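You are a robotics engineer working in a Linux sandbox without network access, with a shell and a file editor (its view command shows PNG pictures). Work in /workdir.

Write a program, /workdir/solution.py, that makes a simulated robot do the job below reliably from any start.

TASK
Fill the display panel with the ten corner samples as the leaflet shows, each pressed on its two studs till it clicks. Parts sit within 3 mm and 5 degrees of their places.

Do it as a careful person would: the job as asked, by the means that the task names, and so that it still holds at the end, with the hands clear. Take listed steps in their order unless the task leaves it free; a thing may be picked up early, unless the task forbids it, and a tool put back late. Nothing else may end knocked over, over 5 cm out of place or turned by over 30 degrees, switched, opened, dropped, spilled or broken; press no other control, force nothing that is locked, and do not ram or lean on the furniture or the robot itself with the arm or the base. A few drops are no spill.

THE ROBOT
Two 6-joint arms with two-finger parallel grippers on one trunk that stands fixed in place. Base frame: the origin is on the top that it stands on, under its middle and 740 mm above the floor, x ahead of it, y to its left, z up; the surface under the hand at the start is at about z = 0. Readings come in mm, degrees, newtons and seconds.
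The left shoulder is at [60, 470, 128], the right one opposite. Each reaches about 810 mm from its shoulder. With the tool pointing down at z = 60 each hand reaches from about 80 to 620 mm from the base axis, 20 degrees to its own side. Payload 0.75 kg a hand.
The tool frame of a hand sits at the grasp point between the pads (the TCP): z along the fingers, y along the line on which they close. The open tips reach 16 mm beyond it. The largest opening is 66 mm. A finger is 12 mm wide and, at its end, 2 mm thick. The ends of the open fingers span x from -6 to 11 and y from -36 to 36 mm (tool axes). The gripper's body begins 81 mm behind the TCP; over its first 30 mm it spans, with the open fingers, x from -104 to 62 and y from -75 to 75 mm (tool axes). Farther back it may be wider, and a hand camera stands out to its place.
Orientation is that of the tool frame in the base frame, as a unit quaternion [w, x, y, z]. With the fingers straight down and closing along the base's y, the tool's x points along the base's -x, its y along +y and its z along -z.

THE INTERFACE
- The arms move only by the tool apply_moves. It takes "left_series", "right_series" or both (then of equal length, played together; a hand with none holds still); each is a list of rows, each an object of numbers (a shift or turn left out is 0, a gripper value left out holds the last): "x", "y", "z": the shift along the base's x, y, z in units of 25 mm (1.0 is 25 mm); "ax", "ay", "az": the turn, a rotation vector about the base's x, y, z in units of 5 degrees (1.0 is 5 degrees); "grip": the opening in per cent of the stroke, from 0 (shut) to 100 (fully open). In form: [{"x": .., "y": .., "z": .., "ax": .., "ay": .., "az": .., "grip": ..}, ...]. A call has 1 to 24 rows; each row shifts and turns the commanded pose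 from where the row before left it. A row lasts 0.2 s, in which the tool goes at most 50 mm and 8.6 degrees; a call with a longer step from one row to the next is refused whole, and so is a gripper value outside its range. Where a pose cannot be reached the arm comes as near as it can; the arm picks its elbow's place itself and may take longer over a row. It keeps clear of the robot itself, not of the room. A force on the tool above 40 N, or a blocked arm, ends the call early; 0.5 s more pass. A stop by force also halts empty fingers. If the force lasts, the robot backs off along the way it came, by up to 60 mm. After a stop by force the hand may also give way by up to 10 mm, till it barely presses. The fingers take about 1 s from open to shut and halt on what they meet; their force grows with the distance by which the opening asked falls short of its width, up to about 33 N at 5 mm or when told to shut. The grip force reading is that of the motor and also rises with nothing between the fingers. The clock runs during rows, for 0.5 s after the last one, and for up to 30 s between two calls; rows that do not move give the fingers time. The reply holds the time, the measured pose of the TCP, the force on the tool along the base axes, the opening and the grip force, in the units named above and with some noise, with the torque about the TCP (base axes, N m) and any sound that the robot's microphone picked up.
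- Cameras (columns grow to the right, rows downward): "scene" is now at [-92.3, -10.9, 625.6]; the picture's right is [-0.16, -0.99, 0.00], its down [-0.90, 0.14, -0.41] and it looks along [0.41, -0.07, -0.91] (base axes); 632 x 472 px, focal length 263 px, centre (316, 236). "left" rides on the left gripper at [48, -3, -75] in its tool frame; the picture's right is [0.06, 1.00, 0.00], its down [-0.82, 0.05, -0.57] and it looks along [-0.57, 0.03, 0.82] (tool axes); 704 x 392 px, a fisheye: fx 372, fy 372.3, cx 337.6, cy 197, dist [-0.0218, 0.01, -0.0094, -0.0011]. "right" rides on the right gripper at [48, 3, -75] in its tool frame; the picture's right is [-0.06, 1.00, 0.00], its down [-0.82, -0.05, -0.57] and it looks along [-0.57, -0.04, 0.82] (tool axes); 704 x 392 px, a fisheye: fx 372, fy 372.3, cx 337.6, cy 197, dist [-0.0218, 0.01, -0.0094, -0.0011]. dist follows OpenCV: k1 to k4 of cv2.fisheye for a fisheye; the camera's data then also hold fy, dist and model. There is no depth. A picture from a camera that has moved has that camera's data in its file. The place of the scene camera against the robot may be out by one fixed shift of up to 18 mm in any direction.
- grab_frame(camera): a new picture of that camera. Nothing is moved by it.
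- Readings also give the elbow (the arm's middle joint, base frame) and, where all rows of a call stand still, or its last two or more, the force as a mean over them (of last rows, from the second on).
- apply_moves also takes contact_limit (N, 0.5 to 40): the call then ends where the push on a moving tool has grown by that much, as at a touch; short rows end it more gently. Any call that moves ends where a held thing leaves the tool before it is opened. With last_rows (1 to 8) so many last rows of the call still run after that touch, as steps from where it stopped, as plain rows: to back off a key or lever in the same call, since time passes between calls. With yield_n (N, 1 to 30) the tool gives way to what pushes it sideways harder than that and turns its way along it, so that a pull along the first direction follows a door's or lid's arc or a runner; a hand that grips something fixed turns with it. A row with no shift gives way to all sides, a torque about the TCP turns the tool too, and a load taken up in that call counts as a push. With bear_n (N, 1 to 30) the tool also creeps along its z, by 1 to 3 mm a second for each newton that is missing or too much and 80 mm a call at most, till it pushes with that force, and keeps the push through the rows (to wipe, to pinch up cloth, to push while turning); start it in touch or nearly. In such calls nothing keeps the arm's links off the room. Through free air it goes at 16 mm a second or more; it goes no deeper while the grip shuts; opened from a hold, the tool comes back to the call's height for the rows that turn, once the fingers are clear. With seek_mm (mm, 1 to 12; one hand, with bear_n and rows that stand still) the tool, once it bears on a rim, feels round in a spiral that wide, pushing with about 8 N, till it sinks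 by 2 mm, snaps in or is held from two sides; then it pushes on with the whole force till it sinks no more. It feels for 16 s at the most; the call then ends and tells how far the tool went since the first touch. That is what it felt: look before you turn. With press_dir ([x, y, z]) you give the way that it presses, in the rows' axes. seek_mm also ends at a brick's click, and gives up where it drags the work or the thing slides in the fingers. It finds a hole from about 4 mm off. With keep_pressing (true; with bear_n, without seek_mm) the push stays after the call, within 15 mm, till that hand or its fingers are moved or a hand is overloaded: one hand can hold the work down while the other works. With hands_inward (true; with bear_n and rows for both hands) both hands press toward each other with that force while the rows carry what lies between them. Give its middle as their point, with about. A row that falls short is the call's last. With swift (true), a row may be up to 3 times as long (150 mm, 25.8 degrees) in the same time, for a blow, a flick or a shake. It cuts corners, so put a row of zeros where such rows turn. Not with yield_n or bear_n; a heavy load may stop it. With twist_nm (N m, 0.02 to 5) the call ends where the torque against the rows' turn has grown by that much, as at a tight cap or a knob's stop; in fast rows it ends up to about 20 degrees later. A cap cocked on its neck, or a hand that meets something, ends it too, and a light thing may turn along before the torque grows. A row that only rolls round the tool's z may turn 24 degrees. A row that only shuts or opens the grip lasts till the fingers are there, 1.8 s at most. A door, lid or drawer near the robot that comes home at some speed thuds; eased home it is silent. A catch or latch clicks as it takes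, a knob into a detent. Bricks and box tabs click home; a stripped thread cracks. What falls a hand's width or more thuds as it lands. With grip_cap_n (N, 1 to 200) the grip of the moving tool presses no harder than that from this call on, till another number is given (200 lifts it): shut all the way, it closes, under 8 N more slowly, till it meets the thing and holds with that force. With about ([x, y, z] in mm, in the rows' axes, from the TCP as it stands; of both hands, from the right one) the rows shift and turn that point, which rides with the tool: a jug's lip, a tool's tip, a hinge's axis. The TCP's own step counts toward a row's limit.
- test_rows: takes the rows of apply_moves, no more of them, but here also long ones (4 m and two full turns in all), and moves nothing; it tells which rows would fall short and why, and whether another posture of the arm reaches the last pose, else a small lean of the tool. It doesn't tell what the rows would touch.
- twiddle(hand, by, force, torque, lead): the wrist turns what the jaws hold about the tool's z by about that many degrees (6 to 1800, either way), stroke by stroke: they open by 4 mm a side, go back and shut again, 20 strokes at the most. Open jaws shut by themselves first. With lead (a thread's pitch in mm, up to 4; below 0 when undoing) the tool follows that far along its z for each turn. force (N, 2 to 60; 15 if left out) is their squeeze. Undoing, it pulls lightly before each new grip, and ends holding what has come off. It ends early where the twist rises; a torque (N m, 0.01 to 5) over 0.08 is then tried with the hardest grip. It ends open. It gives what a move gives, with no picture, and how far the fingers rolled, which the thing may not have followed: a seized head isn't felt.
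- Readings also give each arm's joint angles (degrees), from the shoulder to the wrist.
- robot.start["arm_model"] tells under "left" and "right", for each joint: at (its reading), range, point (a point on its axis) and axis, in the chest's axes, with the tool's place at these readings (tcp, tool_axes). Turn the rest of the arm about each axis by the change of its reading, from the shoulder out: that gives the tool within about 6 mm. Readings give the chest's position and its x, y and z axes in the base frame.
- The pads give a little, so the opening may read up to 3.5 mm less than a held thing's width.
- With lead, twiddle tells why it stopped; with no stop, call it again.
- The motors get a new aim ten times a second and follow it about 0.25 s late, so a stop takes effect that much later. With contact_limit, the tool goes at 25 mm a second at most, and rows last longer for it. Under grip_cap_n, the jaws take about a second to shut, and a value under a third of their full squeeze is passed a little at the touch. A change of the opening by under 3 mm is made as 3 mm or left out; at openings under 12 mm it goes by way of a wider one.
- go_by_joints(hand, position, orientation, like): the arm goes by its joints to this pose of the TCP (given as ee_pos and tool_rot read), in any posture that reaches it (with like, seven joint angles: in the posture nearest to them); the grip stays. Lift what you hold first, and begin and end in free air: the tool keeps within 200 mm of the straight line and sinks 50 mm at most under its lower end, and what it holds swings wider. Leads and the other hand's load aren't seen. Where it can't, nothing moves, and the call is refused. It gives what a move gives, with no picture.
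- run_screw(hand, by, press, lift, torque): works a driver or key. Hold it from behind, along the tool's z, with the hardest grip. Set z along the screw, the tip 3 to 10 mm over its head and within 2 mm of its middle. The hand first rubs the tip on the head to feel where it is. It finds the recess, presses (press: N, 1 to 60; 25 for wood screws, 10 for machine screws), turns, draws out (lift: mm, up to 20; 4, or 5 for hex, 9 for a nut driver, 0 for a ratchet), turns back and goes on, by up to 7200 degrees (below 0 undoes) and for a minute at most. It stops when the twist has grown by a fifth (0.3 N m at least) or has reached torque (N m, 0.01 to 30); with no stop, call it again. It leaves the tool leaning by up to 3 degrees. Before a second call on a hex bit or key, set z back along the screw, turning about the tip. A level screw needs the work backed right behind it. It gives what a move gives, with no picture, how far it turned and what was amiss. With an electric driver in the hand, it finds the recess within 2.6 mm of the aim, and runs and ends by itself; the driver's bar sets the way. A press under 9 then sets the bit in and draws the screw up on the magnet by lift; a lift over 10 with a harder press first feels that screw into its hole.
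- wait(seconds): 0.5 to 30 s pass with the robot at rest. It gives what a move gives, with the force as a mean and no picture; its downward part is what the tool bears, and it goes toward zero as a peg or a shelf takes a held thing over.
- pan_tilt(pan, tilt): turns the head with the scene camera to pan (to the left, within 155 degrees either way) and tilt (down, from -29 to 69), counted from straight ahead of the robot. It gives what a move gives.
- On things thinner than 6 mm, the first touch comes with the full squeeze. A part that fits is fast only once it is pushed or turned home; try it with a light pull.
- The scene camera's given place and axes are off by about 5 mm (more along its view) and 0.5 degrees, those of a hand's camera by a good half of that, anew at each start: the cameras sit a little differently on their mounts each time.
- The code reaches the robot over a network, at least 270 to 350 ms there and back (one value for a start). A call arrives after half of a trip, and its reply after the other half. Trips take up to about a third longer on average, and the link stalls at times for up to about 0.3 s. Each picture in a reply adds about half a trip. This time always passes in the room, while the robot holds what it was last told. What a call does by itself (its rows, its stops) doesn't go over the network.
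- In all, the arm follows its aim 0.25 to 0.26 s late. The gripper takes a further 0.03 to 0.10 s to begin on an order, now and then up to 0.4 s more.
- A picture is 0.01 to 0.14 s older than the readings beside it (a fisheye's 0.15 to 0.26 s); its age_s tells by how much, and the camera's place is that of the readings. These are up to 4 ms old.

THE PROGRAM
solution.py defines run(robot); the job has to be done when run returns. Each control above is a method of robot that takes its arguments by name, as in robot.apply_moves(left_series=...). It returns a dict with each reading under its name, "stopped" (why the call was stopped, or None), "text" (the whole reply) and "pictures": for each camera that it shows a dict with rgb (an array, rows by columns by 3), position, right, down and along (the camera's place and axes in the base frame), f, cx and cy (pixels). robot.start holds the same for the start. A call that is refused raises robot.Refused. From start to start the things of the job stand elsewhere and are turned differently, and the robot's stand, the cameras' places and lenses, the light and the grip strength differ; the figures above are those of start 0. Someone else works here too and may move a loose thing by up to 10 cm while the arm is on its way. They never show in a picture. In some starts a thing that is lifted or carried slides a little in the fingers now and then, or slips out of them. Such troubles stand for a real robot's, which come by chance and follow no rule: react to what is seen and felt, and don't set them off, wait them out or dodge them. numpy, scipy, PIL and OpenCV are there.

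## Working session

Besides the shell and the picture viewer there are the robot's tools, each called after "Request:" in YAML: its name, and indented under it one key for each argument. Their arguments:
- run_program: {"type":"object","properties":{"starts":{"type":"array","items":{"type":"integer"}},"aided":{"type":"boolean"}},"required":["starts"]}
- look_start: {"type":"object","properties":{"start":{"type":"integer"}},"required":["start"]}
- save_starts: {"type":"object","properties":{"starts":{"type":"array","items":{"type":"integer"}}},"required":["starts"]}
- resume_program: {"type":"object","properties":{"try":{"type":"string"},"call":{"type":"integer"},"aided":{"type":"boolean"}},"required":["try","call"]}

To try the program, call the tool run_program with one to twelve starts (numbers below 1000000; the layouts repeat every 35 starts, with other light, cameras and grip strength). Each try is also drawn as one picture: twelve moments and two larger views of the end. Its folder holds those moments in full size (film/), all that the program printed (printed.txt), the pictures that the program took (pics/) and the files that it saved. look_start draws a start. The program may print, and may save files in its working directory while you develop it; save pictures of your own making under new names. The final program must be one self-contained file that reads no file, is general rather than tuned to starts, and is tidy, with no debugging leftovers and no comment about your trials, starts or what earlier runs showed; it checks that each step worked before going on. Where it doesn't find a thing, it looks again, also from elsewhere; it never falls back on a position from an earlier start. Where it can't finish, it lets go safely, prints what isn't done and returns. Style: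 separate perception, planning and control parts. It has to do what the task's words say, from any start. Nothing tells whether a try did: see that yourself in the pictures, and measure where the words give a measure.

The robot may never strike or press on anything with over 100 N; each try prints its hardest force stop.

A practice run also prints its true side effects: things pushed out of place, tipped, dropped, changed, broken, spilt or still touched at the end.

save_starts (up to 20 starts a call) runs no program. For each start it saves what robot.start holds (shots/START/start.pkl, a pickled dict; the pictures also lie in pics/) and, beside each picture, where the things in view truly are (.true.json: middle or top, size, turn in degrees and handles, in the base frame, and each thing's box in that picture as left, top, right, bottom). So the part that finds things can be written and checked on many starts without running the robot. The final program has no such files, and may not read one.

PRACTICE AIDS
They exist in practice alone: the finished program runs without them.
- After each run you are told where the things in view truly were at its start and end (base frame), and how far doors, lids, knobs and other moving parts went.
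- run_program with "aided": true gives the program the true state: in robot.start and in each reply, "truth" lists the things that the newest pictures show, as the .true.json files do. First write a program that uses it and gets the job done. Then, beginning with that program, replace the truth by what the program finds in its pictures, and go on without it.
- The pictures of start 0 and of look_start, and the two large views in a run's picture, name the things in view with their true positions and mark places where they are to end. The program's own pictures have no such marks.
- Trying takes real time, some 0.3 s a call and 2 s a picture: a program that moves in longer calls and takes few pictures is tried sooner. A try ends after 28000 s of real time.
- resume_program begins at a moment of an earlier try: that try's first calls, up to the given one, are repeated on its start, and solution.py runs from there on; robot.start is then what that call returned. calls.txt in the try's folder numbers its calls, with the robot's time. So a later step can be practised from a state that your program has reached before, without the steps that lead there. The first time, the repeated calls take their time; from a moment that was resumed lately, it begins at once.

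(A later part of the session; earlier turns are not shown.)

```bash
cd /workdir && cat src/a_geometry.py src/b_sample.py src/b_survey.py
```

```text
"""Fill the display panel with the ten corner samples, as the leaflet shows.

Lengths are in mm, angles in degrees, forces in N. A pose is a 4 x 4 matrix.
"Read" poses come from the motors; "true" poses are the calibrated ones.
"""
from contextlib import suppress
from copy import copy
from dataclasses import dataclass, field
from functools import partial
from itertools import product

import cv2
import numpy as np
from scipy import ndimage
from scipy.optimize import linprog
from scipy.spatial.transform import Rotation


# ======================================================================
# Geometry
# ======================================================================

def pose(position=(0, 0, 0), turn=(0, 0, 0)):
    """The pose with this position and this rotation vector."""
    matrix = np.eye(4)
    matrix[:3, :3] = cv2.Rodrigues(np.radians(np.asarray(turn, float)))[0]
    matrix[:3, 3] = position
    return matrix


def frame(axes, position):
    matrix = np.eye(4)
    matrix[:3, :3] = axes
    matrix[:3, 3] = position
    return matrix


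def flat_pose(x, y, z, yaw):
    return pose((x, y, z), (0, 0, yaw))


def invert(matrix):
    return frame(matrix[:3, :3].T, -matrix[:3, :3].T @ matrix[:3, 3])


def transform(matrix, points):
    return np.asarray(points) @ matrix[:3, :3].T + matrix[:3, 3]


def step_pose(step):
    """The pose of a step: three shifts and a rotation vector."""
    return pose(step[:3], step[3:])


def step_of(matrix):
    return np.r_[matrix[:3, 3], np.degrees(Rotation.from_matrix(matrix[:3, :3]).as_rotvec())]


def shifted(matrix, shift):
    return pose(shift) @ matrix


def raised(matrix, height):
    return shifted(matrix, (0, 0, height))


def yaw_of(matrix):
    return np.degrees(np.arctan2(matrix[1, 0], matrix[0, 0]))


def tilt_of(matrix):
    return np.degrees(np.arccos(np.clip(matrix[2, 2], -1, 1)))


def unit(vectors):
    return vectors / (np.linalg.norm(vectors, axis=-1, keepdims=True) + 1e-12)


def grid(*axes):
    """Every combination of the values on these axes, one a row."""
    return np.stack(np.meshgrid(*axes, indexing="ij"), -1).reshape(-1, len(axes)).astype(float)


def span(reach, step):
    """Evenly spaced values from -reach to reach, zero among them."""
    count = int(round(reach / step))
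    return np.arange(-count, count + 1) * float(step)


def jacobian(function, point, delta=1e-3):
    base = function(point)
    return np.stack([(function(point + delta * e) - base) / delta for e in np.eye(len(point))], 1)


def spread_about(pivot, spread):
    """The covariance of a thing's steps, when it shifts and turns by this much in a pivot's frame."""
    slopes = jacobian(lambda step: step_of(pivot @ step_pose(step) @ invert(pivot)), np.zeros(6))
    return slopes @ np.diag(spread) ** 2 @ slopes.T


class Linkage:
    """An arm's joints: waist, shoulder, elbow, forearm roll, wrist and tool roll."""

    USED = [0, 1, 3, 4, 5, 6]

    def __init__(self, model, chest):
        points = np.array(model["point"])
        upper = points[3] - points[1]
        self.shoulder = points[1] + chest
        self.upper = np.linalg.norm(upper)
        self.crank = np.degrees(np.arccos(upper[2] / self.upper)) - model["at"][1]
        self.fore = np.linalg.norm(points[5] - points[3])
        self.hand = np.linalg.norm(model["tcp"] - points[5])
        self.limits = np.array(model["range"])[self.USED]
        mirror = np.sign(model["axis"][0][2])
        self.signs = np.array([mirror, 1, 1, mirror, 1, mirror])

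    def chain(self, joints):
        """The tool's pose, a point on each joint's axis, and those axes."""
        waist = pose(self.shoulder, (0, 0, joints[0]))
        elbow = transform(waist @ pose(turn=(0, joints[1] + self.crank, 0)), (0, 0, self.upper))
        fore = frame(waist[:3, :3], elbow) @ pose(turn=(0, joints[1] + joints[2], 0))
        wrist = fore @ pose((0, 0, self.fore), (0, 0, joints[3])) @ pose(turn=(0, joints[4], 0))
        tool = wrist @ pose((0, 0, self.hand), (0, 0, joints[5]))
        points = np.array([self.shoulder, self.shoulder, elbow, elbow, wrist[:3, 3], wrist[:3, 3]])
        axes = np.array([waist[:3, 2], waist[:3, 1], waist[:3, 1], fore[:3, 2], wrist[:3, 1], tool[:3, 2]])
        return tool, points, axes

    def tool(self, joints):
        return self.chain(joints)[0]

    def joints(self, tool):
        """The joint angles of a tool pose; beyond reach the arm comes out stretched."""
        x, y, z = tool[:3, 3] - self.hand * tool[:3, 2] - self.shoulder
        cosine = (x * x + y * y + z * z - self.upper ** 2 - self.fore ** 2) / (2 * self.upper * self.fore)
        bend = np.arccos(np.clip(cosine, -1, 1))
        rise = np.arctan2(np.hypot(x, y), z)
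        rise -= np.arctan2(self.fore * np.sin(bend), self.upper + self.fore * np.cos(bend))
        waist, rise, bend = np.degrees([np.arctan2(y, x), rise, bend])
        rest = invert(pose(turn=(0, 0, waist)) @ pose(turn=(0, rise + bend, 0))) @ tool
        wrist = np.degrees([np.arctan2(rest[1, 2], rest[0, 2]), np.arccos(np.clip(rest[2, 2], -1, 1)),
                            np.arctan2(rest[2, 1], -rest[2, 0])])
        return np.r_[waist, rise - self.crank, bend + self.crank, wrist]

    def between(self, first, last, turn, shift):
        """Poses in steps of at most this turn and shift, on a straight line from one posture to another."""
        start, end = self.tool(first)[:3, 3], self.tool(last)[:3, 3]
        count = int(max(np.abs(last - first).max() // turn, np.linalg.norm(end - start) // shift)) + 1
        return [frame(self.tool(first + share * (last - first))[:3, :3], start + share * (end - start))
                for share in np.arange(1, count + 1) / count]

    def margin(self, joints):
        """The angle left to the nearest joint stop, or to a nearly stretched elbow."""
        stops = min((joints - self.limits[:, 0]).min(), (self.limits[:, 1] - joints).min())
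        return min(stops, joints[2] - self.crank - 24)

    def torques(self, joints, force, at=None):
        """The joint torques (N m) with which the arm exerts a force, at the TCP unless told."""
        tool, points, axes = self.chain(joints)
        levers = (tool[:3, 3] if at is None else at) - points
        return (np.cross(levers, force) * axes).sum(1) / 1000

    def loads(self, joints):
        """How the arm's own weight loads each joint, on a scale of about one."""
        tool, points, _ = self.chain(joints)
        arm = self.torques(joints, (0, 0, -2), points[4])
        hand = self.torques(joints, (0, 0, -5), tool[:3, 3])
        return np.r_[arm[:3], hand[3:]]


# ======================================================================
# Perception: the corner samples
# ======================================================================

LEG = 76.0
HOLES = np.array([(41.1, 9.1, 0), (9.1, 41.1, 0)])
REBATE = (3.0, 5.0)


def hole_offsets(place, reference):
    """Where a sample's holes lie from where they would at a reference place, in that place's frame."""
    return transform(invert(reference) @ place, HOLES) - HOLES


def apart(place, reference):
    return np.abs(hole_offsets(place, reference)).max()


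class Moulding:
    """A mitred corner sample. Its frame lies at the foot of the outer corner, x and y along the legs.

    The crown is the top of its cross-section, from the outer side to the inner, as (inward, up).
    The colour is (brightness, red over green, green over blue), as logarithms against the panel's face.
    """

    # A crease that shows within this angle (in radians) of an outline merges with it.
    RESOLVED = 0.016

    def __init__(self, crown, colour, gloss=0.3):
        self.crown, self.colour = np.array(crown, float), np.array(colour)
        self.spread = np.r_[gloss, 0.05 + 0.16 * np.abs(self.colour[1:])]
        self.width, self.height = self.crown.max(0)
        foot = self.width - REBATE[0]
        self.profile = np.vstack([(0, 0), self.crown, (self.width, REBATE[1]), (foot, REBATE[1]), (foot, 0)])
        self.sides = np.roll(self.profile, -1, 0) - self.profile
        self.normals = unit(self.sides)[:, ::-1] * (-1, 1)
        self.creased = (self.normals * np.roll(self.normals, 1, 0)).sum(1) < np.cos(np.radians(33))
        self.middle = np.array([LEG / 4 + self.width / 3, LEG / 4 + self.width / 3, self.height / 2])
        self.pieces = self.cut_up(margin=1.2)

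    def cut_up(self, margin):
        """The corners of short convex pieces that together enclose the sample, with a margin."""
        section = self.profile + margin * np.sign(self.profile - self.profile.max(0) / 2)
        cuts = np.linspace(-margin, LEG + margin, 5)
        leg = np.array([[(x, *corner) for x in ends for corner in section] for ends in zip(cuts, cuts[1:])])
        leg[..., 0] = np.maximum(leg[..., 0], leg[..., 1])
        return np.r_[leg, leg[..., [1, 0, 2]]]

    def turned(self, place, turn):
        return place @ pose(self.middle, turn) @ pose(-self.middle)

    def face_points(self):
        """Points along the top of both legs."""
        leg = grid(np.arange(14, LEG - 5, 4), self.width * np.array([0.3, 0.5, 0.7]), [self.height - 4])
        return np.r_[leg, leg[:, [1, 0, 2]]]

    def sole(self):
        """Points round the underside."""
        leg = grid(np.linspace(0, LEG, 20), (0, self.width - REBATE[0]), [0])
        return np.r_[leg, leg[:, [1, 0, 2]]]

    def unlikeness(self, colours):
        """How far colours are from this sample's, in units of what light and gloss do to it."""
        return np.linalg.norm((colours - self.colour) / self.spread, axis=-1)

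    def has_colour(self, colour):
        nearest = min(other.unlikeness(colour) for other in MOULDINGS.values())
        return self.unlikeness(colour) < min(nearest + 1.3, 5.5)

    def top(self, x, y):
        inward = np.minimum(x, y)
        inside = (inward >= 0) & (inward <= self.width) & (np.maximum(x, y) <= LEG)
        return np.where(inside, np.interp(inward, *self.crown.T), -99)

    def hides(self, points, eye):
        """Whether the sample lies between these points and the eye, all in its own frame."""
        path = points[:, None] + unit(eye - points)[:, None] * np.r_[1:8, 8:50:2][:, None]
        x, y, z = path.transpose(2, 0, 1)
        above_foot = z > np.where(np.minimum(x, y) > self.width - REBATE[0], REBATE[1], 0)
        return (above_foot & (z < self.top(x, y) - 0.12)).any(1)

    def leg_edges(self, eye, spacing):
        """The edges of the leg along x that face the eye: points, tangents, and whether they outline it."""
        facing = ((eye[1:] - self.profile) * self.normals).sum(1) > 0
        outlines = facing != np.roll(facing, 1)
        sights = unit(self.profile - eye[1:])
        distinct = np.linalg.norm(sights[:, None] - sights[outlines], axis=2).min(1, initial=1) > self.RESOLVED
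        edges = []
        for (inward, up), outline, shown in zip(self.profile, outlines, outlines | facing & self.creased & distinct):
            if shown:
                edges += [(x, inward, up, spacing / 3, 0, 0, outline) for x in np.arange(inward + 2, LEG - 1, spacing)]
        end_shown = eye[0] > LEG
        for corner, side, shown in zip(self.profile, self.sides, facing):
            count = int(np.linalg.norm(side) / spacing * 1.6 + 0.6)
            for share in (np.arange(count) + 0.5) / max(count, 1):
                (inward, up), (across, rise) = corner + share * side, side / count / 3
                if shown or end_shown:
                    edges.append((LEG, inward, up, 0, across, rise, shown != end_shown))
                if shown and inward == 0 and eye[0] > 0:
                    edges.append((0, 0, up, 0, 0, rise, True))
        return np.array(edges).reshape(-1, 7)

    def edges(self, eye, spacing):
        """The edges that show from an eye: points, tangents and weights."""
        edges = np.vstack([self.leg_edges(eye, spacing), self.leg_edges(eye[[1, 0, 2]], spacing)[:, [1, 0, 2, 4, 3, 5, 6]]])
        edges = edges[~self.hides(edges[:, :3], eye)]
        return edges[:, :3], edges[:, 3:6], 0.5 + 0.5 * edges[:, 6]


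def flat_crown(width, height):
    return [(0, height - 1), (1, height), (width - 1, height), (width, height - 1)]


def round_crown(width, height):
    shares = np.array([0, 0.075, 0.15, 0.25, 0.37, 0.5, 0.63, 0.75, 0.85, 0.925, 1])
    return np.c_[width * shares, height * (0.69 + 0.31 * np.sin(np.pi * shares).clip(0) ** 0.56)]


def stepped_crown(width, height):
    return np.array([(0, 1), (0.335, 1), (0.335, 0.88), (0.66, 0.88), (0.66, 0.755), (1, 0.755)]) * (width, height)


def scooped_crown(width, height):
    return np.array([(0, 0.91), (0.08, 1), (0.25, 0.98), (0.295, 0.92), (0.365, 0.835), (0.53, 0.75), (0.7, 0.725),
                     (0.815, 0.74), (0.9, 0.78), (1, 0.72)]) * (width, height)


MOULDINGS = {
    "blue": Moulding(stepped_crown(21, 18.6), (-0.71, -0.48, -0.66)),
    "gold": Moulding(scooped_crown(23, 20), (-0.61, 0.23, 0.77)),
    "silver": Moulding(round_crown(19, 17.2), (-0.25, -0.10, -0.11), gloss=0.5),
    "black": Moulding(flat_crown(18, 18), (-1.25, -0.04, -0.13), gloss=0.4),
    "brown": Moulding(scooped_crown(23, 20), (-0.67, 0.2, 0.02)),
    "red": Moulding(round_crown(20, 18), (-0.64, 0.96, -0.01)),
    "pink": Moulding(flat_crown(18, 17), (0.23, 0.26, -0.23)),
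    "white": Moulding(stepped_crown(22, 18), (0.31, -0.05, -0.08)),
    "orange": Moulding(round_crown(21, 18), (-0.35, 0.48, 0.71)),
    "green": Moulding(scooped_crown(20, 18), (-0.65, -0.6, 0.31)),
}


class SampleView:
    """Finds a sample, lying or held, in one picture of a hand's camera."""

    REACHES = (6, 4, 2.5, 2)

    def __init__(self, picture, moulding):
        self.picture, self.moulding = picture, moulding
        self.edges = EdgeView(picture, spacing=2.5, shrink=2, blur=2.6)
        self.fit = None

    def keep_best(self, starts, covariance, is_possible=lambda placed: True):
        fits = [self.edges.fit(self.moulding, start, covariance(start), self.REACHES) for start in starts]
        self.fit = max(fits + [self.fit] * bool(self.fit),
                       key=lambda fit: fit.support * min(fit.count, 70) * is_possible(fit.placed))

    def found(self, least):
        return self.fit.support > least and self.fit.count > 45

    def accepted(self, camera, guess):
        """The place that was found, or None; the farther from the guess, the better it has to fit."""
        place = camera @ self.fit.placed
        return place if self.found(np.interp(apart(place, guess), (10, 25), (0.5, 0.72))) else None

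    def lying(self, camera, guess, reach, turn, rests):
        """The sample's place near a guess, or None. rests(place) gives the ways in which it may rest there."""
        back, moulding, place = invert(camera), self.moulding, guess

        def covariance(placed):
            sway = (1.2, 0.7, 0.7) if tilt_of(camera @ placed) < 0.5 else (2.5, 3, 3)
            return spread_about(pose(moulding.middle), (3, 3, *sway, 3))

        def as_high(rest):
            return raised(rest, np.clip(transform(place - rest, moulding.middle)[2], -4, 4))

        for near, angle, count in ((reach, turn, 5), (4, 3, 3)):
            ways = [as_high(rest) for rest in rests(place)] + [place] * bool(tilt_of(place) > 2)
            poses = [back @ moulding.turned(way, (0, 0, yaw)) for way in ways for yaw in span(angle, 3)]
            shifts = grid(span(near, 2), span(near, 2), [0]) @ back[:3, :3].T
            self.keep_best([placed for _, placed in self.edges.search(moulding, poses, shifts, count)], covariance)
            place = camera @ self.fit.placed
        return self.accepted(camera, guess)

    def tumbled(self, camera, guess, is_possible):
        """The sample's place near a guess, or None, when it may lean on anything in any way."""
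        back, moulding = invert(camera), self.moulding
        covariance = spread_about(pose(moulding.middle), (5, 5, 5, 8, 8, 5))
        place = flat_pose(*transform(guess, moulding.middle), yaw_of(guess)) @ pose(-moulding.middle)
        coarse = EdgeView(self.picture, spacing=2.5, shrink=3, blur=4.5)
        stages = [(coarse, 3, 33, 21, 24, 18), (self.edges, 1.25, 7.5, 9, 15, 7.5), (self.edges, 1, 5, 7, 8, 4)]
        for view, step, reach, rise, tilt, turn in stages:
            turns = grid(span(tilt, 4 * step), span(tilt, 4 * step), span(turn, 2 * step))
            poses = [back @ moulding.turned(place, turn) for turn in turns if np.hypot(*turn[:2]) < 1.2 * tilt]
            sight = camera[:3, 3] - transform(place, moulding.middle)
            ways = np.array([(1, 0, 0), (0, 1, 0), sight / sight[2]]) @ back[:3, :3].T
            shifts = grid(span(reach, step), span(reach, step), span(rise, 2.3 * step)) @ ways
            self.keep_best([placed for _, placed in view.search(moulding, poses, shifts, 12)],
                           lambda _: covariance, lambda placed: is_possible(camera @ placed))
            place = camera @ self.fit.placed
        return self.accepted(camera, guess) if is_possible(place) else None

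    def held(self, mount, hold):
        """A held sample's pose in the camera's frame, or None. Hold is the tool's last pose in its frame."""
        tool, pads = invert(mount), pose((0, 0, 10))
        covariance = spread_about(hold @ pads, (4, 1.5, 4, 1.5, 4, 1.0))
        for reach, turn, least in ((3, 3, 0.85), (12, 15, 0.8), (21, 39, 0.62)):
            poses = [tool @ pads @ pose(turn=(0, pitch, 0)) @ invert(hold @ pads) for pitch in span(turn, 1.5)]
            shifts = grid(span(reach, 1 + reach / 20), span(1.5, 1.5), span(reach * 0.8, 1.5)) @ tool[:3, :3].T
            starts = self.edges.search(self.moulding, poses, shifts, 3 if reach < 5 else 7)
            self.keep_best([placed for _, placed in starts], lambda _: covariance)
            if self.found(least):
                return self.fit.placed
        return None

    def has_own_colour(self, white):
        """Whether each leg that shows has the sample's colour."""
        legs = np.split(transform(self.fit.placed, self.moulding.face_points()), 2)
        legs = [points[self.picture.shows(points)] for points in legs]
        colours = [np.median(self.picture.colours(points), 0) - white for points in legs if len(points) > 5]
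        return bool(colours) and all(self.moulding.has_colour(colour) for colour in colours)


# ======================================================================
# Perception: the table, from the head's camera
# ======================================================================

BOARD_HALF, BOARD_TOP = np.array([165.0, 430.0]), 9.0
CELL, CORNER_MIDDLE = 3.0, 26.0


class Survey:
    """Finds the panel, the board and the loose samples in a picture of the head's camera."""

    def __init__(self, picture):
        self.picture = picture
        self.edges = EdgeView(picture, spacing=5.0, shrink=1, blur=1.3)

    def search(self, model, camera, place, reach, turn, count=1):
        """A model's best poses in the camera's frame, within a reach and a turn of a level place."""
        back = invert(camera)
        poses = [back @ place @ flat_pose(0, 0, 0, yaw) for yaw in span(turn, 2.5)]
        shifts = grid(span(reach, 7), span(reach, 7), [0]) @ back[:3, :3].T
        return [placed for _, placed in self.edges.search(model, poses, shifts, count)]

    def panel(self, camera, seated=()):
        """The panel's pose in the camera's frame, or None."""
        spread = np.diag([4, 4, 6, 0.2, 0.2, 1]) ** 2
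        starts = self.search(Slab(PANEL_HALF, 5.7), camera, flat_pose(360, 0, PANEL_TOP, 0), 160, 30, 2)
        fit = max((PanelView(self.picture, start, seated).fit(spread) for start in starts), key=lambda fit: fit.support)
        return fit.placed if fit.support > 0.5 else None

    def board(self, camera, panel):
        """The board's pose, looked for round the panel that lies on it."""
        start, = self.search(Slab(BOARD_HALF, 8), camera, raised(panel, BOARD_TOP - PANEL_TOP), 110, 30)
        fit = self.edges.fit(Slab(BOARD_HALF, 8), start, np.diag([6, 6, 0.1, 0.01, 0.01, 2]) ** 2, (4, 2))
        found = camera @ fit.placed
        return flat_pose(*found[:2, 3], BOARD_TOP, yaw_of(found))

    def likenesses(self, points, white, names):
        """For a map of points: how much more each is like a sample than like the ground round it."""
        colours = (self.picture.colours(points) - white).astype(np.float32)
        scale = np.float32([60, 120, 120])
        ground = (cv2.medianBlur(np.clip(colours * scale + 128, 0, 255).astype(np.uint8), 31) - np.float32(128)) / scale
        other = 0.08 + 4 * np.exp(-(((colours - ground) / np.float32([0.1, 0.025, 0.035])) ** 2).sum(2) / 2)
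        for name in names:
            like = np.exp(-MOULDINGS[name].unlikeness(colours) ** 2 / 2)
            yield name, (like / (like + other)).astype(np.float32)

    @staticmethod
    def corner_peaks(likeness, free, count):
        """The cells and yaws at which a map looks most like two legs with nothing alike round them."""
        inside = np.array([(10, 10), (30, 10), (48, 10), (66, 10), (10, 30), (10, 48), (10, 66)])
        around = np.array([(45, -18), (-18, 45), (42, 42), (70, 38), (38, 70), (95, 10), (10, 95)])
        pad, (rows, columns) = 30, likeness.shape
        padded, yaws, scores = np.pad(cv2.GaussianBlur(likeness, (0, 0), 1.3), pad), np.arange(0, 360, 15), []
        for yaw in yaws:
            offsets = (np.r_[inside, around] - CORNER_MIDDLE) @ flat_pose(0, 0, 0, -yaw)[:2, :2] / CELL + pad
            values = np.array([padded[a:a + rows, b:b + columns] for a, b in np.round(offsets).astype(int)])
            legs, ring = values[:len(inside)], values[len(inside):]
            scores.append(0.7 * (legs.mean(0) - ring.mean(0)) + 0.3 * (legs.min(0) - ring.max(0)))
        best, turn = np.max(scores, 0) * free, np.argmax(scores, 0)
        cells = np.argwhere((best == ndimage.maximum_filter(best, 7)) & (best > max(0.06, 0.3 * best.max())))
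        cells = cells[np.argsort(-best[tuple(cells.T)])[:count]]
        return [(best[tuple(cell)], tuple(cell), yaws[turn[tuple(cell)]]) for cell in cells]

    def samples(self, camera, board, white, names, is_free):
        """Where these samples may lie, if they are at the board's level: (merit, name, place)."""
        back = invert(camera)
        xs, ys = np.arange(-360, 260, CELL), span(600, CELL)
        cells = grid(xs, ys, [9]).reshape(len(xs), len(ys), 3)
        free = is_free(transform(board, cells).reshape(-1, 3)).reshape(cells.shape[:2])
        shifts, found = grid(span(12, 2), span(12, 2), [0]) @ back[:3, :3].T, []
        for name, likeness in self.likenesses(transform(back @ board, cells), white, names):
            moulding = MOULDINGS[name]
            for shape, cell, yaw in self.corner_peaks(likeness, free, 12):
                place = board @ flat_pose(*cells[cell][:2], 0, yaw) @ pose((-CORNER_MIDDLE, -CORNER_MIDDLE, 0))
                poses = [back @ moulding.turned(place, (0, 0, turn)) for turn in span(12, 6)]
                (edges, placed), = self.edges.search(moulding, poses, shifts)
                colour = np.median(self.picture.colours(transform(placed, moulding.face_points())), 0) - white
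                found.append((edges + 0.3 * shape - 0.03 * moulding.unlikeness(colour), name, camera @ placed))
        return found
```

```bash
cd /workdir && cat src/b_picture.py; cat dev/lib.py; cat tmp/an.sh; cat tmp/v7.py tmp/v6.py
```

```text
# ======================================================================
# Perception: pictures and model fitting
# ======================================================================

class Picture:
    """A camera's picture with its lens model and its read pose."""

    # A finger's outline as the hand's camera sees it, in the tool's frame, with y counted from its pad.
    FINGER = np.array([(8, 0, 16.6), (-1.5, 0, 16.3), (-25, 6, -45), (-30, 7, -60), (-30, 120, -60),
                       (20, 120, -36), (20, 22, -35), (18.5, 22, -33)])

    def __init__(self, data):
        self.rgb = np.ascontiguousarray(data["rgb"], np.uint8)
        self.focal = np.array([data["f"], data.get("fy", data["f"])], np.float32)
        self.centre = np.array([data["cx"], data["cy"]], np.float32)
        self.fisheye = np.array(data["dist"], np.float32) if data.get("model") == "fisheye" else None
        left, _, right = np.linalg.svd(np.array([data["right"], data["down"], data["along"]]).T)
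        self.camera = frame(left @ right, data["position"])
        self.smooth = cv2.GaussianBlur(self.rgb.astype(np.float32), (0, 0), 0.7) + 10
        self.tone = np.log(self.smooth)
        self.clear = np.ones(self.rgb.shape[:2], np.float32)

    def project(self, points):
        """The pixels of points given in the camera's frame."""
        across, depth = points[..., :2], points[..., 2:]
        if self.fisheye is None:
            return across / np.maximum(depth, 1) * self.focal + self.centre
        radius = np.hypot(across[..., :1], across[..., 1:]) + 1e-6
        angle = np.minimum(np.arctan2(radius, depth), 1.3)
        k, square = self.fisheye, angle * angle
        bent = angle * (1 + square * (k[0] + square * (k[1] + square * (k[2] + square * k[3]))))
        return across * (bent / radius) * self.focal + self.centre

    def cover(self, outline, margin):
        """Mark what lies within an outline (points in the camera's frame) as hidden."""
        pixels = self.project(np.linspace(outline, np.roll(outline, -1, 0), 8, axis=1).reshape(-1, 3))
        pixels = np.round(pixels).astype(np.int32)
        cv2.fillPoly(self.clear, [pixels], 0)
        cv2.polylines(self.clear, [pixels], True, 0, 2 * margin + 1)

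    def cover_fingers(self, mount, opening):
        for side in (1, -1):
            self.cover(transform(invert(mount), (self.FINGER + (0, opening / 2, 0)) * (1, side, 1)), 4)
        self.clear[cv2.dilate((cv2.medianBlur(self.rgb, 5).max(2) < 3).astype(np.uint8), np.ones((9, 9))) > 0] = 0

    def without(self, samples):
        """This picture with samples, each a moulding and its pose in the camera's frame, marked as hidden."""
        rest = copy(self)
        rest.clear = self.clear.copy()
        for moulding, placed in samples:
            for piece in np.round(self.project(transform(placed, moulding.pieces))).astype(np.int32):
                cv2.fillConvexPoly(rest.clear, cv2.convexHull(piece), 0)
        return rest

    def colours(self, points):
        """The colours at points in the camera's frame: brightness, red over green and green over blue."""
        return look_up(self.tone, self.project(points)) @ np.float32([[1 / 3, 1, 0], [1 / 3, -1, 1], [1 / 3, 0, -1]])

    def shows(self, points):
        return look_up(self.clear, self.project(points)) > 0.99


def look_up(image, pixels):
    """An image's values at these pixels; zero outside it."""
    flat = np.asarray(pixels, np.float32).reshape(-1, 2)
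    width = 4096
    padded = np.full((len(flat) // width + 1, width, 2), -9, np.float32)
    padded.reshape(-1, 2)[:len(flat)] = flat
    values = cv2.remap(image, padded, None, cv2.INTER_LINEAR)
    return values.reshape(-1, *image.shape[2:])[:len(flat)].reshape(pixels.shape[:-1] + image.shape[2:])


@dataclass
class Matches:
    """Model points, the pixels where they were seen, and the directions in which that counts."""
    points: np.ndarray
    pixels: np.ndarray
    normals: np.ndarray
    weights: np.ndarray

    def __add__(self, other):
        return Matches(*(np.concatenate([a, b]) for a, b in zip(vars(self).values(), vars(other).values())))

    def errors(self, picture, placed):
        return ((picture.project(transform(placed, self.points)) - self.pixels) * self.normals).sum(1)


@dataclass
class Fit:
    """A thing's pose in a camera's frame, how well it is known, and which of its model's points were found."""
    placed: np.ndarray
    information: np.ndarray
    points: np.ndarray
    agreed: np.ndarray

    @property
    def count(self):
        return int(self.agreed.sum())

    @property
    def support(self):
        return self.count / max(len(self.agreed), 1)


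def cross_sections(picture, image, placed, points, tangents, reach):
    """Cut an image across model lines; each cut is a mean over a short piece of its line."""
    pixels = picture.project(transform(placed, points))
    along = picture.project(transform(placed, points + tangents)) - pixels
    normals = unit(along)[:, ::-1] * (-1, 1)
    offsets = span(reach, 0.5)
    cuts = pixels[:, None] + normals[:, None] * offsets[:, None]
    values = np.mean([look_up(image, cuts + share * along[:, None]) for share in (-1, -0.5, 0, 0.5, 1)], 0)
    return pixels, normals, offsets, values


def nearest_peaks(response, offsets, least):
    """For each cut, the offset and height of the peak that is strong and near its middle."""
    before, here, after = response[:, :-2], response[:, 1:-1], response[:, 2:]
    nearness = np.exp(-(offsets[1:-1] / offsets[-1]) ** 2 * 1.5)
    merit = np.where((here >= before) & (here > after), here / (here + 2 * least) * nearness, 0)
    best = np.arange(len(response)), merit.argmax(1)
    a, b, c = before[best], here[best], after[best]
    offset = offsets[1:-1][best[1]] + 0.25 * (a - c) / np.minimum(a - 2 * b + c, -1e-9)
    found = (merit[best] > 0) & (b > least)
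    return np.where(found, offset, 0), np.where(found, b, 0)


def contrast(steps):
    """The size of steps in tone; a change of colour counts for more than one of brightness."""
    grey = steps.mean(-1)
    return np.sqrt(grey ** 2 + 3 * ((steps - grey[..., None]) ** 2).sum(-1))


def match_edges(picture, placed, points, tangents, reach, least=0.012):
    """Match model edges with steps of brightness or colour."""
    pixels, normals, offsets, cuts = cross_sections(picture, picture.smooth, placed, points, tangents, reach + 1)
    steps = (cuts[:, 2:] - cuts[:, :-2]) / (cuts.mean(1, keepdims=True) + 1)
    offset, height = nearest_peaks(contrast(steps), offsets[1:-1], least)
    return Matches(points, pixels + normals * offset[:, None], normals, height / (height + 2 * least))


def fit_pose(picture, match, start, expected, covariance, reaches, noise=0.5):
    """Refine a pose against a picture, near an expected pose, matching within ever smaller reaches."""
    placed, prior = start, np.linalg.inv(covariance)
    for reach in reaches:
        matches = match(placed, reach)
        scale = max(reach / 4, 0.6)
        for _ in range(3):
            errors = matches.errors(picture, placed)
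            slopes = jacobian(lambda step: matches.errors(picture, placed @ step_pose(step)), np.zeros(6))
            weights = matches.weights / (1 + (errors / scale) ** 2) ** 2 / max(noise, scale / 2) ** 2
            information = slopes.T @ (slopes * weights[:, None])
            pull = slopes.T @ (weights * errors) + prior @ step_of(invert(expected) @ placed)
            placed = placed @ step_pose(-np.linalg.solve(information + prior, pull))
    agreed = (matches.weights > 0) & (np.abs(matches.errors(picture, placed)) < 1.0)
    return Fit(placed, information, matches.points, agreed)


class EdgeView:
    """Finds things in one picture by the edges of their models. Poses are in the camera's frame."""

    DIRECTIONS = 12

    def __init__(self, picture, spacing, shrink, blur):
        self.picture, self.spacing, self.shrink = picture, spacing, shrink
        right, down = (cv2.Sobel(picture.tone, -1, *order, scale=1 / 8) for order in ((1, 0), (0, 1)))
        xx, yy, both = (self.shrunk(contrast(slope) ** 2) for slope in (right, down, right + down))
        angles = np.arange(self.DIRECTIONS, dtype=np.float32)[:, None, None] * np.float32(np.pi / self.DIRECTIONS)
        cos, sin = np.cos(angles), np.sin(angles)
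        steps = np.sqrt(np.maximum(xx * cos ** 2 + yy * sin ** 2 + (both - xx - yy) * cos * sin, 0))
        steps = np.maximum(steps - 1.5 * np.roll(steps, self.DIRECTIONS // 2, 0), 0)
        steps = steps / (steps + 0.03) * self.shrunk(picture.clear)
        self.steps = np.vstack([cv2.GaussianBlur(layer, (0, 0), blur / shrink) for layer in steps])

    def shrunk(self, image):
        return cv2.resize(image, None, fx=1 / self.shrink, fy=1 / self.shrink, interpolation=cv2.INTER_AREA)

    def scores(self, model, placed, shifts):
        """How well a model's edges fit at a pose that is moved by each of these shifts."""
        points, tangents, weights = model.edges(invert(placed)[:3, 3], 2.5 * self.spacing)
        points, tangents = transform(placed, points), tangents @ placed[:3, :3].T
        along = self.picture.project(points + tangents) - self.picture.project(points)
        layers = np.round(np.arctan2(along[:, 0], -along[:, 1]) / np.pi * self.DIRECTIONS) % self.DIRECTIONS
        pixels = self.picture.project((points + shifts[:, None]).astype(np.float32))
        clear = look_up(self.picture.clear, pixels) * weights
        pixels = (pixels + 0.5) / self.shrink - 0.5
        pixels[..., 1] += layers * (len(self.steps) // self.DIRECTIONS)
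        return (look_up(self.steps, pixels) * clear).sum(1) / (clear.sum(1) + 0.25 * weights.sum())

    def search(self, model, poses, shifts, count=1):
        """The best few of these poses, each moved by the shift that suits it best, with their scores."""
        found = []
        for placed in poses:
            scores = self.scores(model, placed, shifts)
            found.append((scores.max(), shifted(placed, shifts[scores.argmax()])))
        return sorted(found, key=lambda pair: -pair[0])[:count]

    def fit(self, model, start, covariance, reaches):
        """Refine a pose; the covariance, in the model's frame, says how it may differ."""
        def match(placed, reach):
            points, tangents, weights = model.edges(invert(placed)[:3, 3], self.spacing)
            seen = self.picture.shows(transform(placed, points))
            matches = match_edges(self.picture, placed, points[seen], tangents[seen], reach)
            matches.weights *= weights[seen]
            return matches
        return fit_pose(self.picture, match, start, start, covariance, reaches)


class Slab:
    """The rectangular top of a board with a rim, round the origin of its frame."""

    def __init__(self, half, rim):
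        self.rectangles = [half, half - rim]

    def edges(self, eye, spacing):
        edges = []
        for (x, y), side in product(self.rectangles, (1, -1)):
            edges += [(side * x, t, 0, 0, spacing / 3, 0) for t in span(y - 3 * spacing, 3 * spacing)]
            edges += [(t, side * y, 0, spacing / 3, 0, 0) for t in span(x - 3 * spacing, 3 * spacing)]
        return np.array(edges)[:, :3], np.array(edges)[:, 3:], np.ones(len(edges))


class Fingertips:
    """The outline of both fingers' ends as the hand's camera sees it, in the tool's frame."""

    LINES = np.array([[(12, 9, 0), (9.4, 3, 14)], [(7.5, 0.3, 17.2), (0, 0.3, 17.2)], [(-2.5, 0.5, 14), (-7.6, 1.9, 0)]])

    def __init__(self, opening):
        self.lines = np.vstack([(self.LINES + (0, opening / 2, 0)) * (1, side, 1) for side in (1, -1)])

    def edges(self, eye, spacing):
        starts, ends = self.lines.transpose(1, 0, 2)
        points = np.linspace(starts, ends, 8, axis=1).reshape(-1, 3)
        return points, np.repeat((ends - starts) / 20, 8, axis=0), np.ones(len(points))
"""Development loader: the program's parts, joined, plus helpers."""
import pickle, glob, json, os, time, sys
ORDER=['a_geometry','b_picture','b_sample','b_panel','b_survey','c_planning','d_control','e_job']
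STROKE=66.0
for _n in ORDER:
    _p=f'/workdir/src/{_n}.py'
    if os.path.exists(_p): exec(compile(open(_p).read(),_p,'exec'))
np.set_printoptions(precision=2,suppress=True,linewidth=220)
def readpose(r,h):
    w,x,y,z=r[h+'_tool_rot']; return frame(Rotation.from_quat([x,y,z,w]).as_matrix(),r[h+'_ee_pos'])
def newcal(st):
    L={h:Linkage(st['arm_model'][h],np.array(st['chest position'])) for h in('left','right')}
    return Calibration(L,{h:invert(readpose(st,h))@Picture(st['pictures'][h]).camera for h in L})
def save(n,rgb): cv2.imwrite('/workdir/tmp/'+n,np.ascontiguousarray(rgb[...,::-1]))
def tile(ims,cols):
    h=max(i.shape[0] for i in ims); w=max(i.shape[1] for i in ims); M=np.zeros((-(-len(ims)//cols)*h,cols*w,3),np.uint8)
    for k,i in enumerate(ims): r,c=divmod(k,cols); M[r*h:r*h+i.shape[0],c*w:c*w+i.shape[1]]=i
    return M
def down(yaw,lean=0): return pose(turn=(0,0,yaw))@pose(turn=(0,180-lean,0))
class Spy:
    """Wraps the robot: logs every call and its reply."""
    def __init__(s,robot):
        s.robot=robot; s.start=robot.start; s.Refused=robot.Refused; s.log=[('start',{},robot.start)]; s.last=robot.start; s.note=None
    def __getattr__(s,n):
        f=getattr(s.robot,n)
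        def g(**k):
            r=f(**k); s.log.append((n,dict(k,note=s.note),r)); s.note=None
            if 'left_ee_pos' in r: s.last=r
            return r
        return g
    def save(s): pickle.dump(s.log,open('log.pkl','wb'))
    def truth(s,n):
        for _,_,r in s.log[::-1]:
            for t in r.get('truth',[]):
                if t['name'].startswith(n): return t
def truepose(t):
    a=t['yaw']+90
    return flat_pose(*t['centre'][:2],t['foot_top_z'][0],a)@flat_pose(t['size'][1]/2,0,0,135)
def crude(pic):
    pic.clear[:]=cv2.erode((cv2.medianBlur(pic.rgb,9).max(2)>55).astype(np.uint8),np.ones((9,9))); return pic
def runlog(n): return pickle.load(open((glob.glob(f'/workdir/runs/{n}/log.pkl') or glob.glob(f'/workdir/runs/{n}*/log.pkl'))[0],'rb'))
def shot(s):
    st=pickle.load(open(f'/workdir/shots/{s}/start.pkl','rb')); j=json.load(open(f'/workdir/shots/{s}/pics/000_scene.true.json'))
    return st,[v for v in j.values() if isinstance(v,list)][0]
def overlay(p,m,placed,z=2,crop=True,gamma=.7,col=(0,255,0)):
    im=cv2.resize((255*(p.rgb/255.)**gamma).astype(np.uint8),None,fx=z,fy=z,interpolation=cv2.INTER_CUBIC)
    pts,t,w=m.edges(invert(placed)[:3,3],2.5); px=p.project(transform(placed,pts)); ok=p.shows(transform(placed,pts))
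    for q,ww,o in zip(px,w,ok):
        cv2.circle(im,tuple(np.round(((q+.5)*z-.5)*16).astype(int)),14,(90,90,90) if not o else col if ww>.7 else (255,0,255),-1,cv2.LINE_AA,4)
    if crop:
        a=np.maximum(px.min(0)-15,0).astype(int)*z; b=(px.max(0)+15).astype(int)*z; im=im[a[1]:b[1],a[0]:b[0]]
    return im
def panel_overlay(im,p,placed,z=2):
    for P,c in((MARKS[:,0],(0,255,255)),(STUDS,(255,0,0)),(BORDER[:,0],(255,255,0))):
        Q=transform(placed,P); ok=p.shows(Q)
        for q in p.project(Q)[ok]: cv2.circle(im,tuple(np.round(((q+.5)*z-.5)*16).astype(int)),18,c,-1,cv2.LINE_AA,4)
    return im
def restore(L,i):
    """Calibration, samples and planner as they stood after call i."""
    s=L[i][1]['snap']; c=newcal(L[0][2]); c.state=s['state'].copy(); c.covariance=s['cov'].copy(); c.last_joints=dict(s['last'])
    S=[Sample(*x) for x in LEAFLET]
    for a,(p,q) in zip(S,s['samples']): a.place,a.seated=p,q
    P=Planner(c,S); P.board=s['board']; return c,{x.name:x for x in S},P
def lastread(L,i,side):
    while side+'_ee_pos' not in L[i][2]: i-=1
    return L[i][2]
def truthat(L,i,n):
    while True:
        for t in L[i][2].get('truth',[]):
            if t['name'].startswith(n): return t
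        i-=1
#!/bin/bash
# anomalies of runs
for d in "$@"; do echo "--- $d"; grep -v -E "holes|  panel (left|right) \(.*0\.[789]|took gap|apply_moves  snap|in grip True|lying [a-z]+ True (0\.[89]|1\.)|== |  done |it sank and|survey \[\]|held True 0\.[89]|test_rows|seek F|end real|lying [a-z]+ True 0\.7" /workdir/runs/$d/trace.txt | cut -c1-${W:-170} | head -${N:-14}; done
exec(open('/workdir/dev/lib.py').read())
ims=[]
for a in sys.argv[1:]:
    run,name=a.split(':'); L=runlog(run)
    i=[i for i,(n,k,r) in enumerate(L) if n=='grab_frame' and 'scene' in r['pictures']][-4]
    p=Picture(L[i][2]['pictures']['scene']); t=truthat(L,i,name); q=p.project(transform(invert(p.camera),np.array([t['centre']],float)))[0].astype(int)
    im=cv2.getRectSubPix(p.rgb,(110,90),(float(q[0]),float(q[1]))); ims.append(cv2.resize(im,None,fx=4,fy=4,interpolation=cv2.INTER_CUBIC)); print(a,i,t)
save('a.png',tile(ims,3))
# overlay of lying/held fits: run:index ...; green = agreed, red = not
exec(open('/workdir/dev/lib.py').read())
ims=[]; cache={}
for a in sys.argv[1:]:
    run,i=a.split(':'); i=int(i)
    if run not in cache: cache={run:runlog(run)}
    L=cache[run]; n,k,r=L[i]; side=list(r['pictures'])[0]
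    p=Picture(r['pictures'][side]); p.clear=k['clear'].astype(np.float32); m=MOULDINGS[k['name']]
    v=SampleView(p,m); v.keep_best([k['placed']],lambda _:np.eye(6)*.01); f=v.fit; z=3
    im=cv2.resize(p.rgb,None,fx=z,fy=z,interpolation=cv2.INTER_CUBIC); raw=im.copy()
    px=p.project(transform(f.placed,f.points))
    for q,o in zip(px,f.agreed): cv2.circle(im,tuple(np.round(((q+.5)*z-.5)*16).astype(int)),20,(0,160,0) if o else (255,0,0),-1,cv2.LINE_AA,4)
    lo=np.maximum(px.min(0)-12,0).astype(int)*z; hi=(px.max(0)+12).astype(int)*z
    ims+=[x[lo[1]:hi[1],lo[0]:hi[0]] for x in (raw,im)]; print(a,round(f.support,2))
save('a.png',tile(ims,2))
```

```bash
cd /workdir && cat src/b_panel.py
```

```text
# ======================================================================
# Perception: the panel
# ======================================================================

PANEL_HALF = np.array([152.5, 135.0])
PANEL_FACE_HALF = np.array([146.7, 129.5])
PANEL_TOP, STUD_HEIGHT = 25.0, 6.0
ROW_PITCH, COLUMN_OFFSET, FIRST_STUDS, STUD_OFFSET, MARK_AHEAD = 50.0, 64.0, 91.9, 22.63, 37.4


def stud_middle(row, column):
    """The point between a place's two studs, in the panel's frame. Column 1 is the left, -1 the right."""
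    return np.array([FIRST_STUDS - ROW_PITCH * row, COLUMN_OFFSET * column, 0.0])


def panel_pattern():
    """Points and tangents of the printed chevrons and of the face's border, and the studs."""
    middles = [stud_middle(row, column) for row in range(5) for column in (1, -1)]
    arms = unit(np.array([[-1.0, 1, 0], [-1, -1, 0]]))
    marks = np.array([(middle + (MARK_AHEAD, 0, 0) + way * arm, 1.5 * arm)
                      for middle in middles for arm in arms for way in np.linspace(4, 70, 12)])
    studs = np.array([middle + (0, side * STUD_OFFSET, 1.9) for middle in middles for side in (1, -1)])
    border = []
    for (x, y), s, t in product((PANEL_FACE_HALF, PANEL_HALF), (1, -1), span(0.96, 0.08)):
        border += [((t * x, s * y, 0), (2, 0, 0))] + [((s * x, t * y, 0), (0, 2, 0))] * bool(s < 0 or abs(t) > 0.65)
    return marks, studs, np.array(border, float)


MARKS, STUDS, BORDER = panel_pattern()


class SeatedSamples:
    """The edges that the samples on the panel show to an eye, in the panel's frame."""

    def __init__(self, seated, eye):
        points, tangents, weights = np.zeros((0, 3)), np.zeros((0, 3)), np.zeros(0)
        for moulding, seat in seated:
            own, along, sure = moulding.edges(transform(invert(seat), eye), 5.0)
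            own, shown = transform(seat, own), sure > 0
            for other, place in seated:
                if other is not moulding:
                    shown &= ~other.hides(transform(invert(place), own), transform(invert(place), eye))
            points, weights = np.r_[points, own[shown]], np.r_[weights, sure[shown]]
            tangents = np.r_[tangents, along[shown] @ seat[:3, :3].T]
        self.points, self.tangents, self.weights = points, tangents, weights

    def edges(self, eye, spacing):
        return self.points, self.tangents, self.weights


class PanelView:
    """Finds the panel in one picture, near an expected pose, by its pattern and the samples seated on it."""

    def __init__(self, picture, expected, seated=()):
        self.whole, self.expected = picture, expected
        self.samples = SeatedSamples(seated, invert(expected)[:3, 3])
        self.picture = picture = picture.without([(moulding, expected @ seat) for moulding, seat in seated])
        around = np.log(cv2.medianBlur(picture.rgb, 9).astype(np.float32).mean(2) + 10)
        self.ridges = np.maximum(around - picture.tone.mean(2), 0)
        around = np.log(cv2.medianBlur(picture.rgb, 31).astype(np.float32) + 10)
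        brass = ((picture.tone - around) @ np.float32([1, 0, -1]) > 0.22) & (picture.clear > 0)
        brass = ndimage.binary_fill_holes(cv2.morphologyEx(brass.astype(np.uint8), cv2.MORPH_CLOSE, np.ones((3, 3))))
        _, _, stats, middles = cv2.connectedComponentsWithStats(brass.astype(np.uint8))
        width, height, area = stats[:, 2:5].T
        round_ones = (area > 12) & (area < 600) & (area > 0.55 * width * height)
        whole = look_up(cv2.erode(picture.clear, np.ones((15, 15))), middles) > 0.99
        self.blobs = middles[round_ones & whole & (np.maximum(width, height) < 2.2 * np.minimum(width, height))]

    def visible(self, placed, points):
        return self.picture.shows(transform(placed, points))

    def face_colour(self):
        points = transform(self.expected, grid(span(140, 7), span(125, 7), [0]))
        return np.median(self.picture.colours(points[self.picture.shows(points)]), 0)

    def match(self, placed, reach):
        picture = self.picture
        points, tangents = MARKS[self.visible(placed, MARKS[:, 0])].transpose(1, 0, 2)
        pixels, normals, offsets, cuts = cross_sections(picture, self.ridges * picture.clear, placed, points, tangents, reach)
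        offset, height = nearest_peaks(cuts, offsets, 0.045)
        matches = Matches(points, pixels + normals * offset[:, None], normals, 1.0 * (height > 0))
        points, tangents = BORDER[self.visible(placed, BORDER[:, 0])].transpose(1, 0, 2)
        border = match_edges(picture, placed, points, tangents, reach)
        border.weights *= 0.3
        matches += border
        shown = self.whole.shows(transform(placed, self.samples.points))
        outlines = match_edges(picture, placed, self.samples.points[shown], self.samples.tangents[shown], reach)
        outlines.weights *= 0.4 * self.samples.weights[shown]
        matches += outlines
        studs = STUDS[self.visible(placed, STUDS)]
        if len(studs) and len(self.blobs):
            gaps = np.linalg.norm(picture.project(transform(placed, studs))[:, None] - self.blobs, axis=2)
            for axis in np.eye(2):
                matches += Matches(studs, self.blobs[gaps.argmin(1)], np.tile(axis, (len(studs), 1)),
                                   0.5 * (gaps.min(1) < reach + 1))
        return matches

    def search(self, reach, turn, count):
        """The poses, within a reach and a turn of the expected one, at which the panel fits best."""
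        picture, placed = self.picture, self.expected
        step, scale = 1.5 if reach < 12 else 2.0, picture.focal[0] / np.linalg.norm(placed[:3, 3])
        blur = max(0.8 * step * scale, 0.8)
        lines = cv2.GaussianBlur(np.minimum(self.ridges, 0.12) * picture.clear, (0, 0), blur)
        edges = EdgeView(self.whole, spacing=5.0, shrink=1 + (blur > 2), blur=blur)
        studs = np.zeros_like(lines)
        for blob in self.blobs.round().astype(int).tolist():
            cv2.circle(studs, blob, int(2 * scale + 1), 0.15, -1)
        shifts, found = grid(span(reach, step), span(reach, step), span(min(reach / 3, 10), 5)), []
        moves = shifts @ placed[:3, :3].T
        for yaw in span(turn, 0.75 * step):
            turned, scores = placed @ flat_pose(0, 0, 0, yaw), 0
            for image, pattern in ((lines, MARKS[1::3, 0]), (studs, STUDS)):
                points = transform(turned, pattern) + moves[:, None]
                scores += look_up(image, picture.project(points.astype(np.float32))).sum(1)
            if len(self.samples.points):
                scores += 0.03 * self.samples.weights.sum() * edges.scores(self.samples, turned, moves)
            found += [(scores[index], placed @ flat_pose(*shifts[index], yaw)) for index in np.argsort(-scores)[:30]]
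        best = []
        for _, start in sorted(found, key=lambda pair: -pair[0]):
            if all(np.linalg.norm((start - other)[:3, 3]) > 2.5 * step for other in best):
                best.append(start)
        return best[:count]

    def fit(self, covariance):
        """The panel's pose in the camera's frame, searched as widely as it is uncertain."""
        def best(starts):
            return max((fit_pose(self.picture, self.match, start, self.expected, 4 * covariance, (10, 8, 5, 3, 2.5))
                        for start in starts), key=lambda fit: fit.support * fit.count)

        spread = np.sqrt(np.diag(covariance))
        reach, turn = min(3 * spread[:2].max(), 50), min(3 * spread[5], 9)
        if reach < ROW_PITCH / 2:
            return best([self.expected] + self.search(reach, turn, 2))
        fit = best(self.search(reach, turn, 8))
        # The pattern repeats from row to row; only the panel's ends tell the rows apart.
        return best([fit.placed @ pose((rows * ROW_PITCH, 0, 0)) for rows in (0, -1, 1)])


class Calibration:
    """A Kalman filter over the errors of both arms and the panel's place, fed with panel pictures.

    An arm's errors are joint offsets, joint flex under its own weight, a small part that changes
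    from posture to posture, and the camera's seat on the hand.
    """

    OFFSET, FLEX, WANDER, SEAT = slice(0, 6), slice(6, 12), slice(12, 18), slice(18, 24)
    SPREAD = np.r_[[2.0] * 6, [1.0] * 6, [0.04] * 6, 2, 2, 4, [0.35] * 3]
    BLOCK = {"left": slice(0, 24), "right": slice(24, 48)}
    PANEL = slice(48, 51)

    def __init__(self, linkages, mounts):
        self.linkages, self.mounts = linkages, mounts
        self.state = np.zeros(51)
        self.covariance = np.diag(np.r_[self.SPREAD, self.SPREAD, 1, 1, 1] ** 2)
        self.last_joints = {side: np.zeros(6) for side in linkages}

    def joint_errors(self, side, joints, state=None):
        own = (self.state if state is None else state)[self.BLOCK[side]]
        return own[self.OFFSET] + own[self.FLEX] * self.linkages[side].loads(joints) + own[self.WANDER]

    def true_tool(self, side, read, state=None):
        joints = self.linkages[side].joints(read)
        return self.linkages[side].tool(joints + self.joint_errors(side, joints, state))

    def read_joints(self, side, tool):
        """The joint readings at which the tool truly has this pose."""
        true = self.linkages[side].joints(tool)
        joints = true - self.joint_errors(side, true)
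        joints = true - self.joint_errors(side, joints)
        joints[5] = (joints[5] + 180) % 360 - 180
        return joints

    def read_tool(self, side, tool):
        return self.linkages[side].tool(self.read_joints(side, tool))

    def mount(self, side, state=None):
        """The camera's pose in the tool's frame."""
        own = (self.state if state is None else state)[self.BLOCK[side]]
        return self.mounts[side] @ step_pose(own[self.SEAT])

    def camera(self, side, picture, state=None):
        """The true pose of the hand camera that took a picture."""
        read = picture.camera @ invert(self.mounts[side])
        return self.true_tool(side, read, state) @ self.mount(side, state)

    def panel(self, state=None):
        x, y, yaw = (self.state if state is None else state)[self.PANEL]
        return flat_pose(x, y, PANEL_TOP, yaw)

    def place_panel(self, place, shift, turn):
        """Start afresh about the panel: it is at this pose, give or take a shift and a turn."""
        self.state[self.PANEL] = *place[:2, 3], yaw_of(place)
        self.covariance[self.PANEL] = self.covariance[:, self.PANEL] = 0
        self.doubt_panel(shift, turn)

    def doubt_panel(self, shift, turn):
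        self.covariance[self.PANEL, self.PANEL] += np.diag([shift, shift, turn]) ** 2

    def forget_posture(self, side, joints):
        """What was learnt in one posture fades with the way that the joints have gone since."""
        kept = np.exp(-np.linalg.norm(joints - self.last_joints[side]) / 30)
        own = np.arange(51)[self.BLOCK[side]][self.WANDER]
        self.state[own] *= kept
        self.covariance[own] *= kept
        self.covariance[:, own] *= kept
        self.covariance[own, own] += (1 - kept ** 2) * self.SPREAD[self.WANDER] ** 2
        self.last_joints[side] = joints

    def slopes(self, predicted, placed, state):
        """How a pose that the state predicts changes with the state, in steps from this pose."""
        return jacobian(lambda values: step_of(invert(placed) @ predicted(values)), state)

    def update(self, predicted, placed, noise):
        """Take in a pose that was measured with this noise; predicted(state) is the same pose by the state."""
        state = self.state
        for _ in range(3):
            slopes = self.slopes(predicted, placed, state)
            gain = self.covariance @ slopes.T @ np.linalg.inv(slopes @ self.covariance @ slopes.T + noise)
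            state = self.state - gain @ (step_of(invert(placed) @ predicted(state)) + slopes @ (self.state - state))
        kept = np.eye(51) - gain @ slopes
        self.state, self.covariance = state, kept @ self.covariance @ kept.T + gain @ noise @ gain.T

    def observe_fingers(self, side, picture, opening):
        """Learn the camera's seat on the hand from where the open fingertips show."""
        def predicted(state):
            return invert(self.mount(side, state))

        view, tips = EdgeView(picture, spacing=1.0, shrink=2, blur=2.6), Fingertips(opening)
        (_, start), = view.search(tips, [predicted(self.state)], grid(span(7, 1), span(7, 1), span(13, 1.5)))
        fit = view.fit(tips, start, spread_about(invert(start), (3, 3, 3, 0.1, 0.1, 0.3)), (5, 3, 2))
        if fit.support > 0.8:
            self.update(predicted, fit.placed, np.diag([0.5, 0.5, 0.8, 90, 90, 90]) ** 2)

    def observe(self, side, picture, seated=(), in_free_air=lambda placed: True):
        """Fit the panel in a hand camera's picture; None if it isn't there.

        A hand that touches something is bent out of its pose, so only pictures in free air are learnt from.
        """
        def predicted(state):
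            return invert(self.camera(side, picture, state)) @ self.panel(state)

        self.forget_posture(side, self.linkages[side].joints(picture.camera @ invert(self.mounts[side])))
        expected = predicted(self.state)
        slopes = self.slopes(predicted, expected, self.state)
        doubt = slopes @ self.covariance @ slopes.T
        slack = doubt + np.diag([2.0, 2.0, 1.5, 0.15, 0.15, 0.5]) ** 2
        fit = PanelView(picture, expected, seated).fit(slack)
        noise = np.linalg.inv(fit.information + 1e-4 * np.eye(6))
        surprise = step_of(invert(expected) @ fit.placed)
        if fit.count < 12 or fit.support < 0.5 or surprise @ np.linalg.solve(slack + 4 * noise, surprise) > 36:
            return None
        if in_free_air(fit.placed):
            if surprise @ np.linalg.solve(doubt + 4 * noise, surprise) > 25:
                self.doubt_panel(2, 0.4)
            self.update(predicted, fit.placed, noise)
        return fit
```

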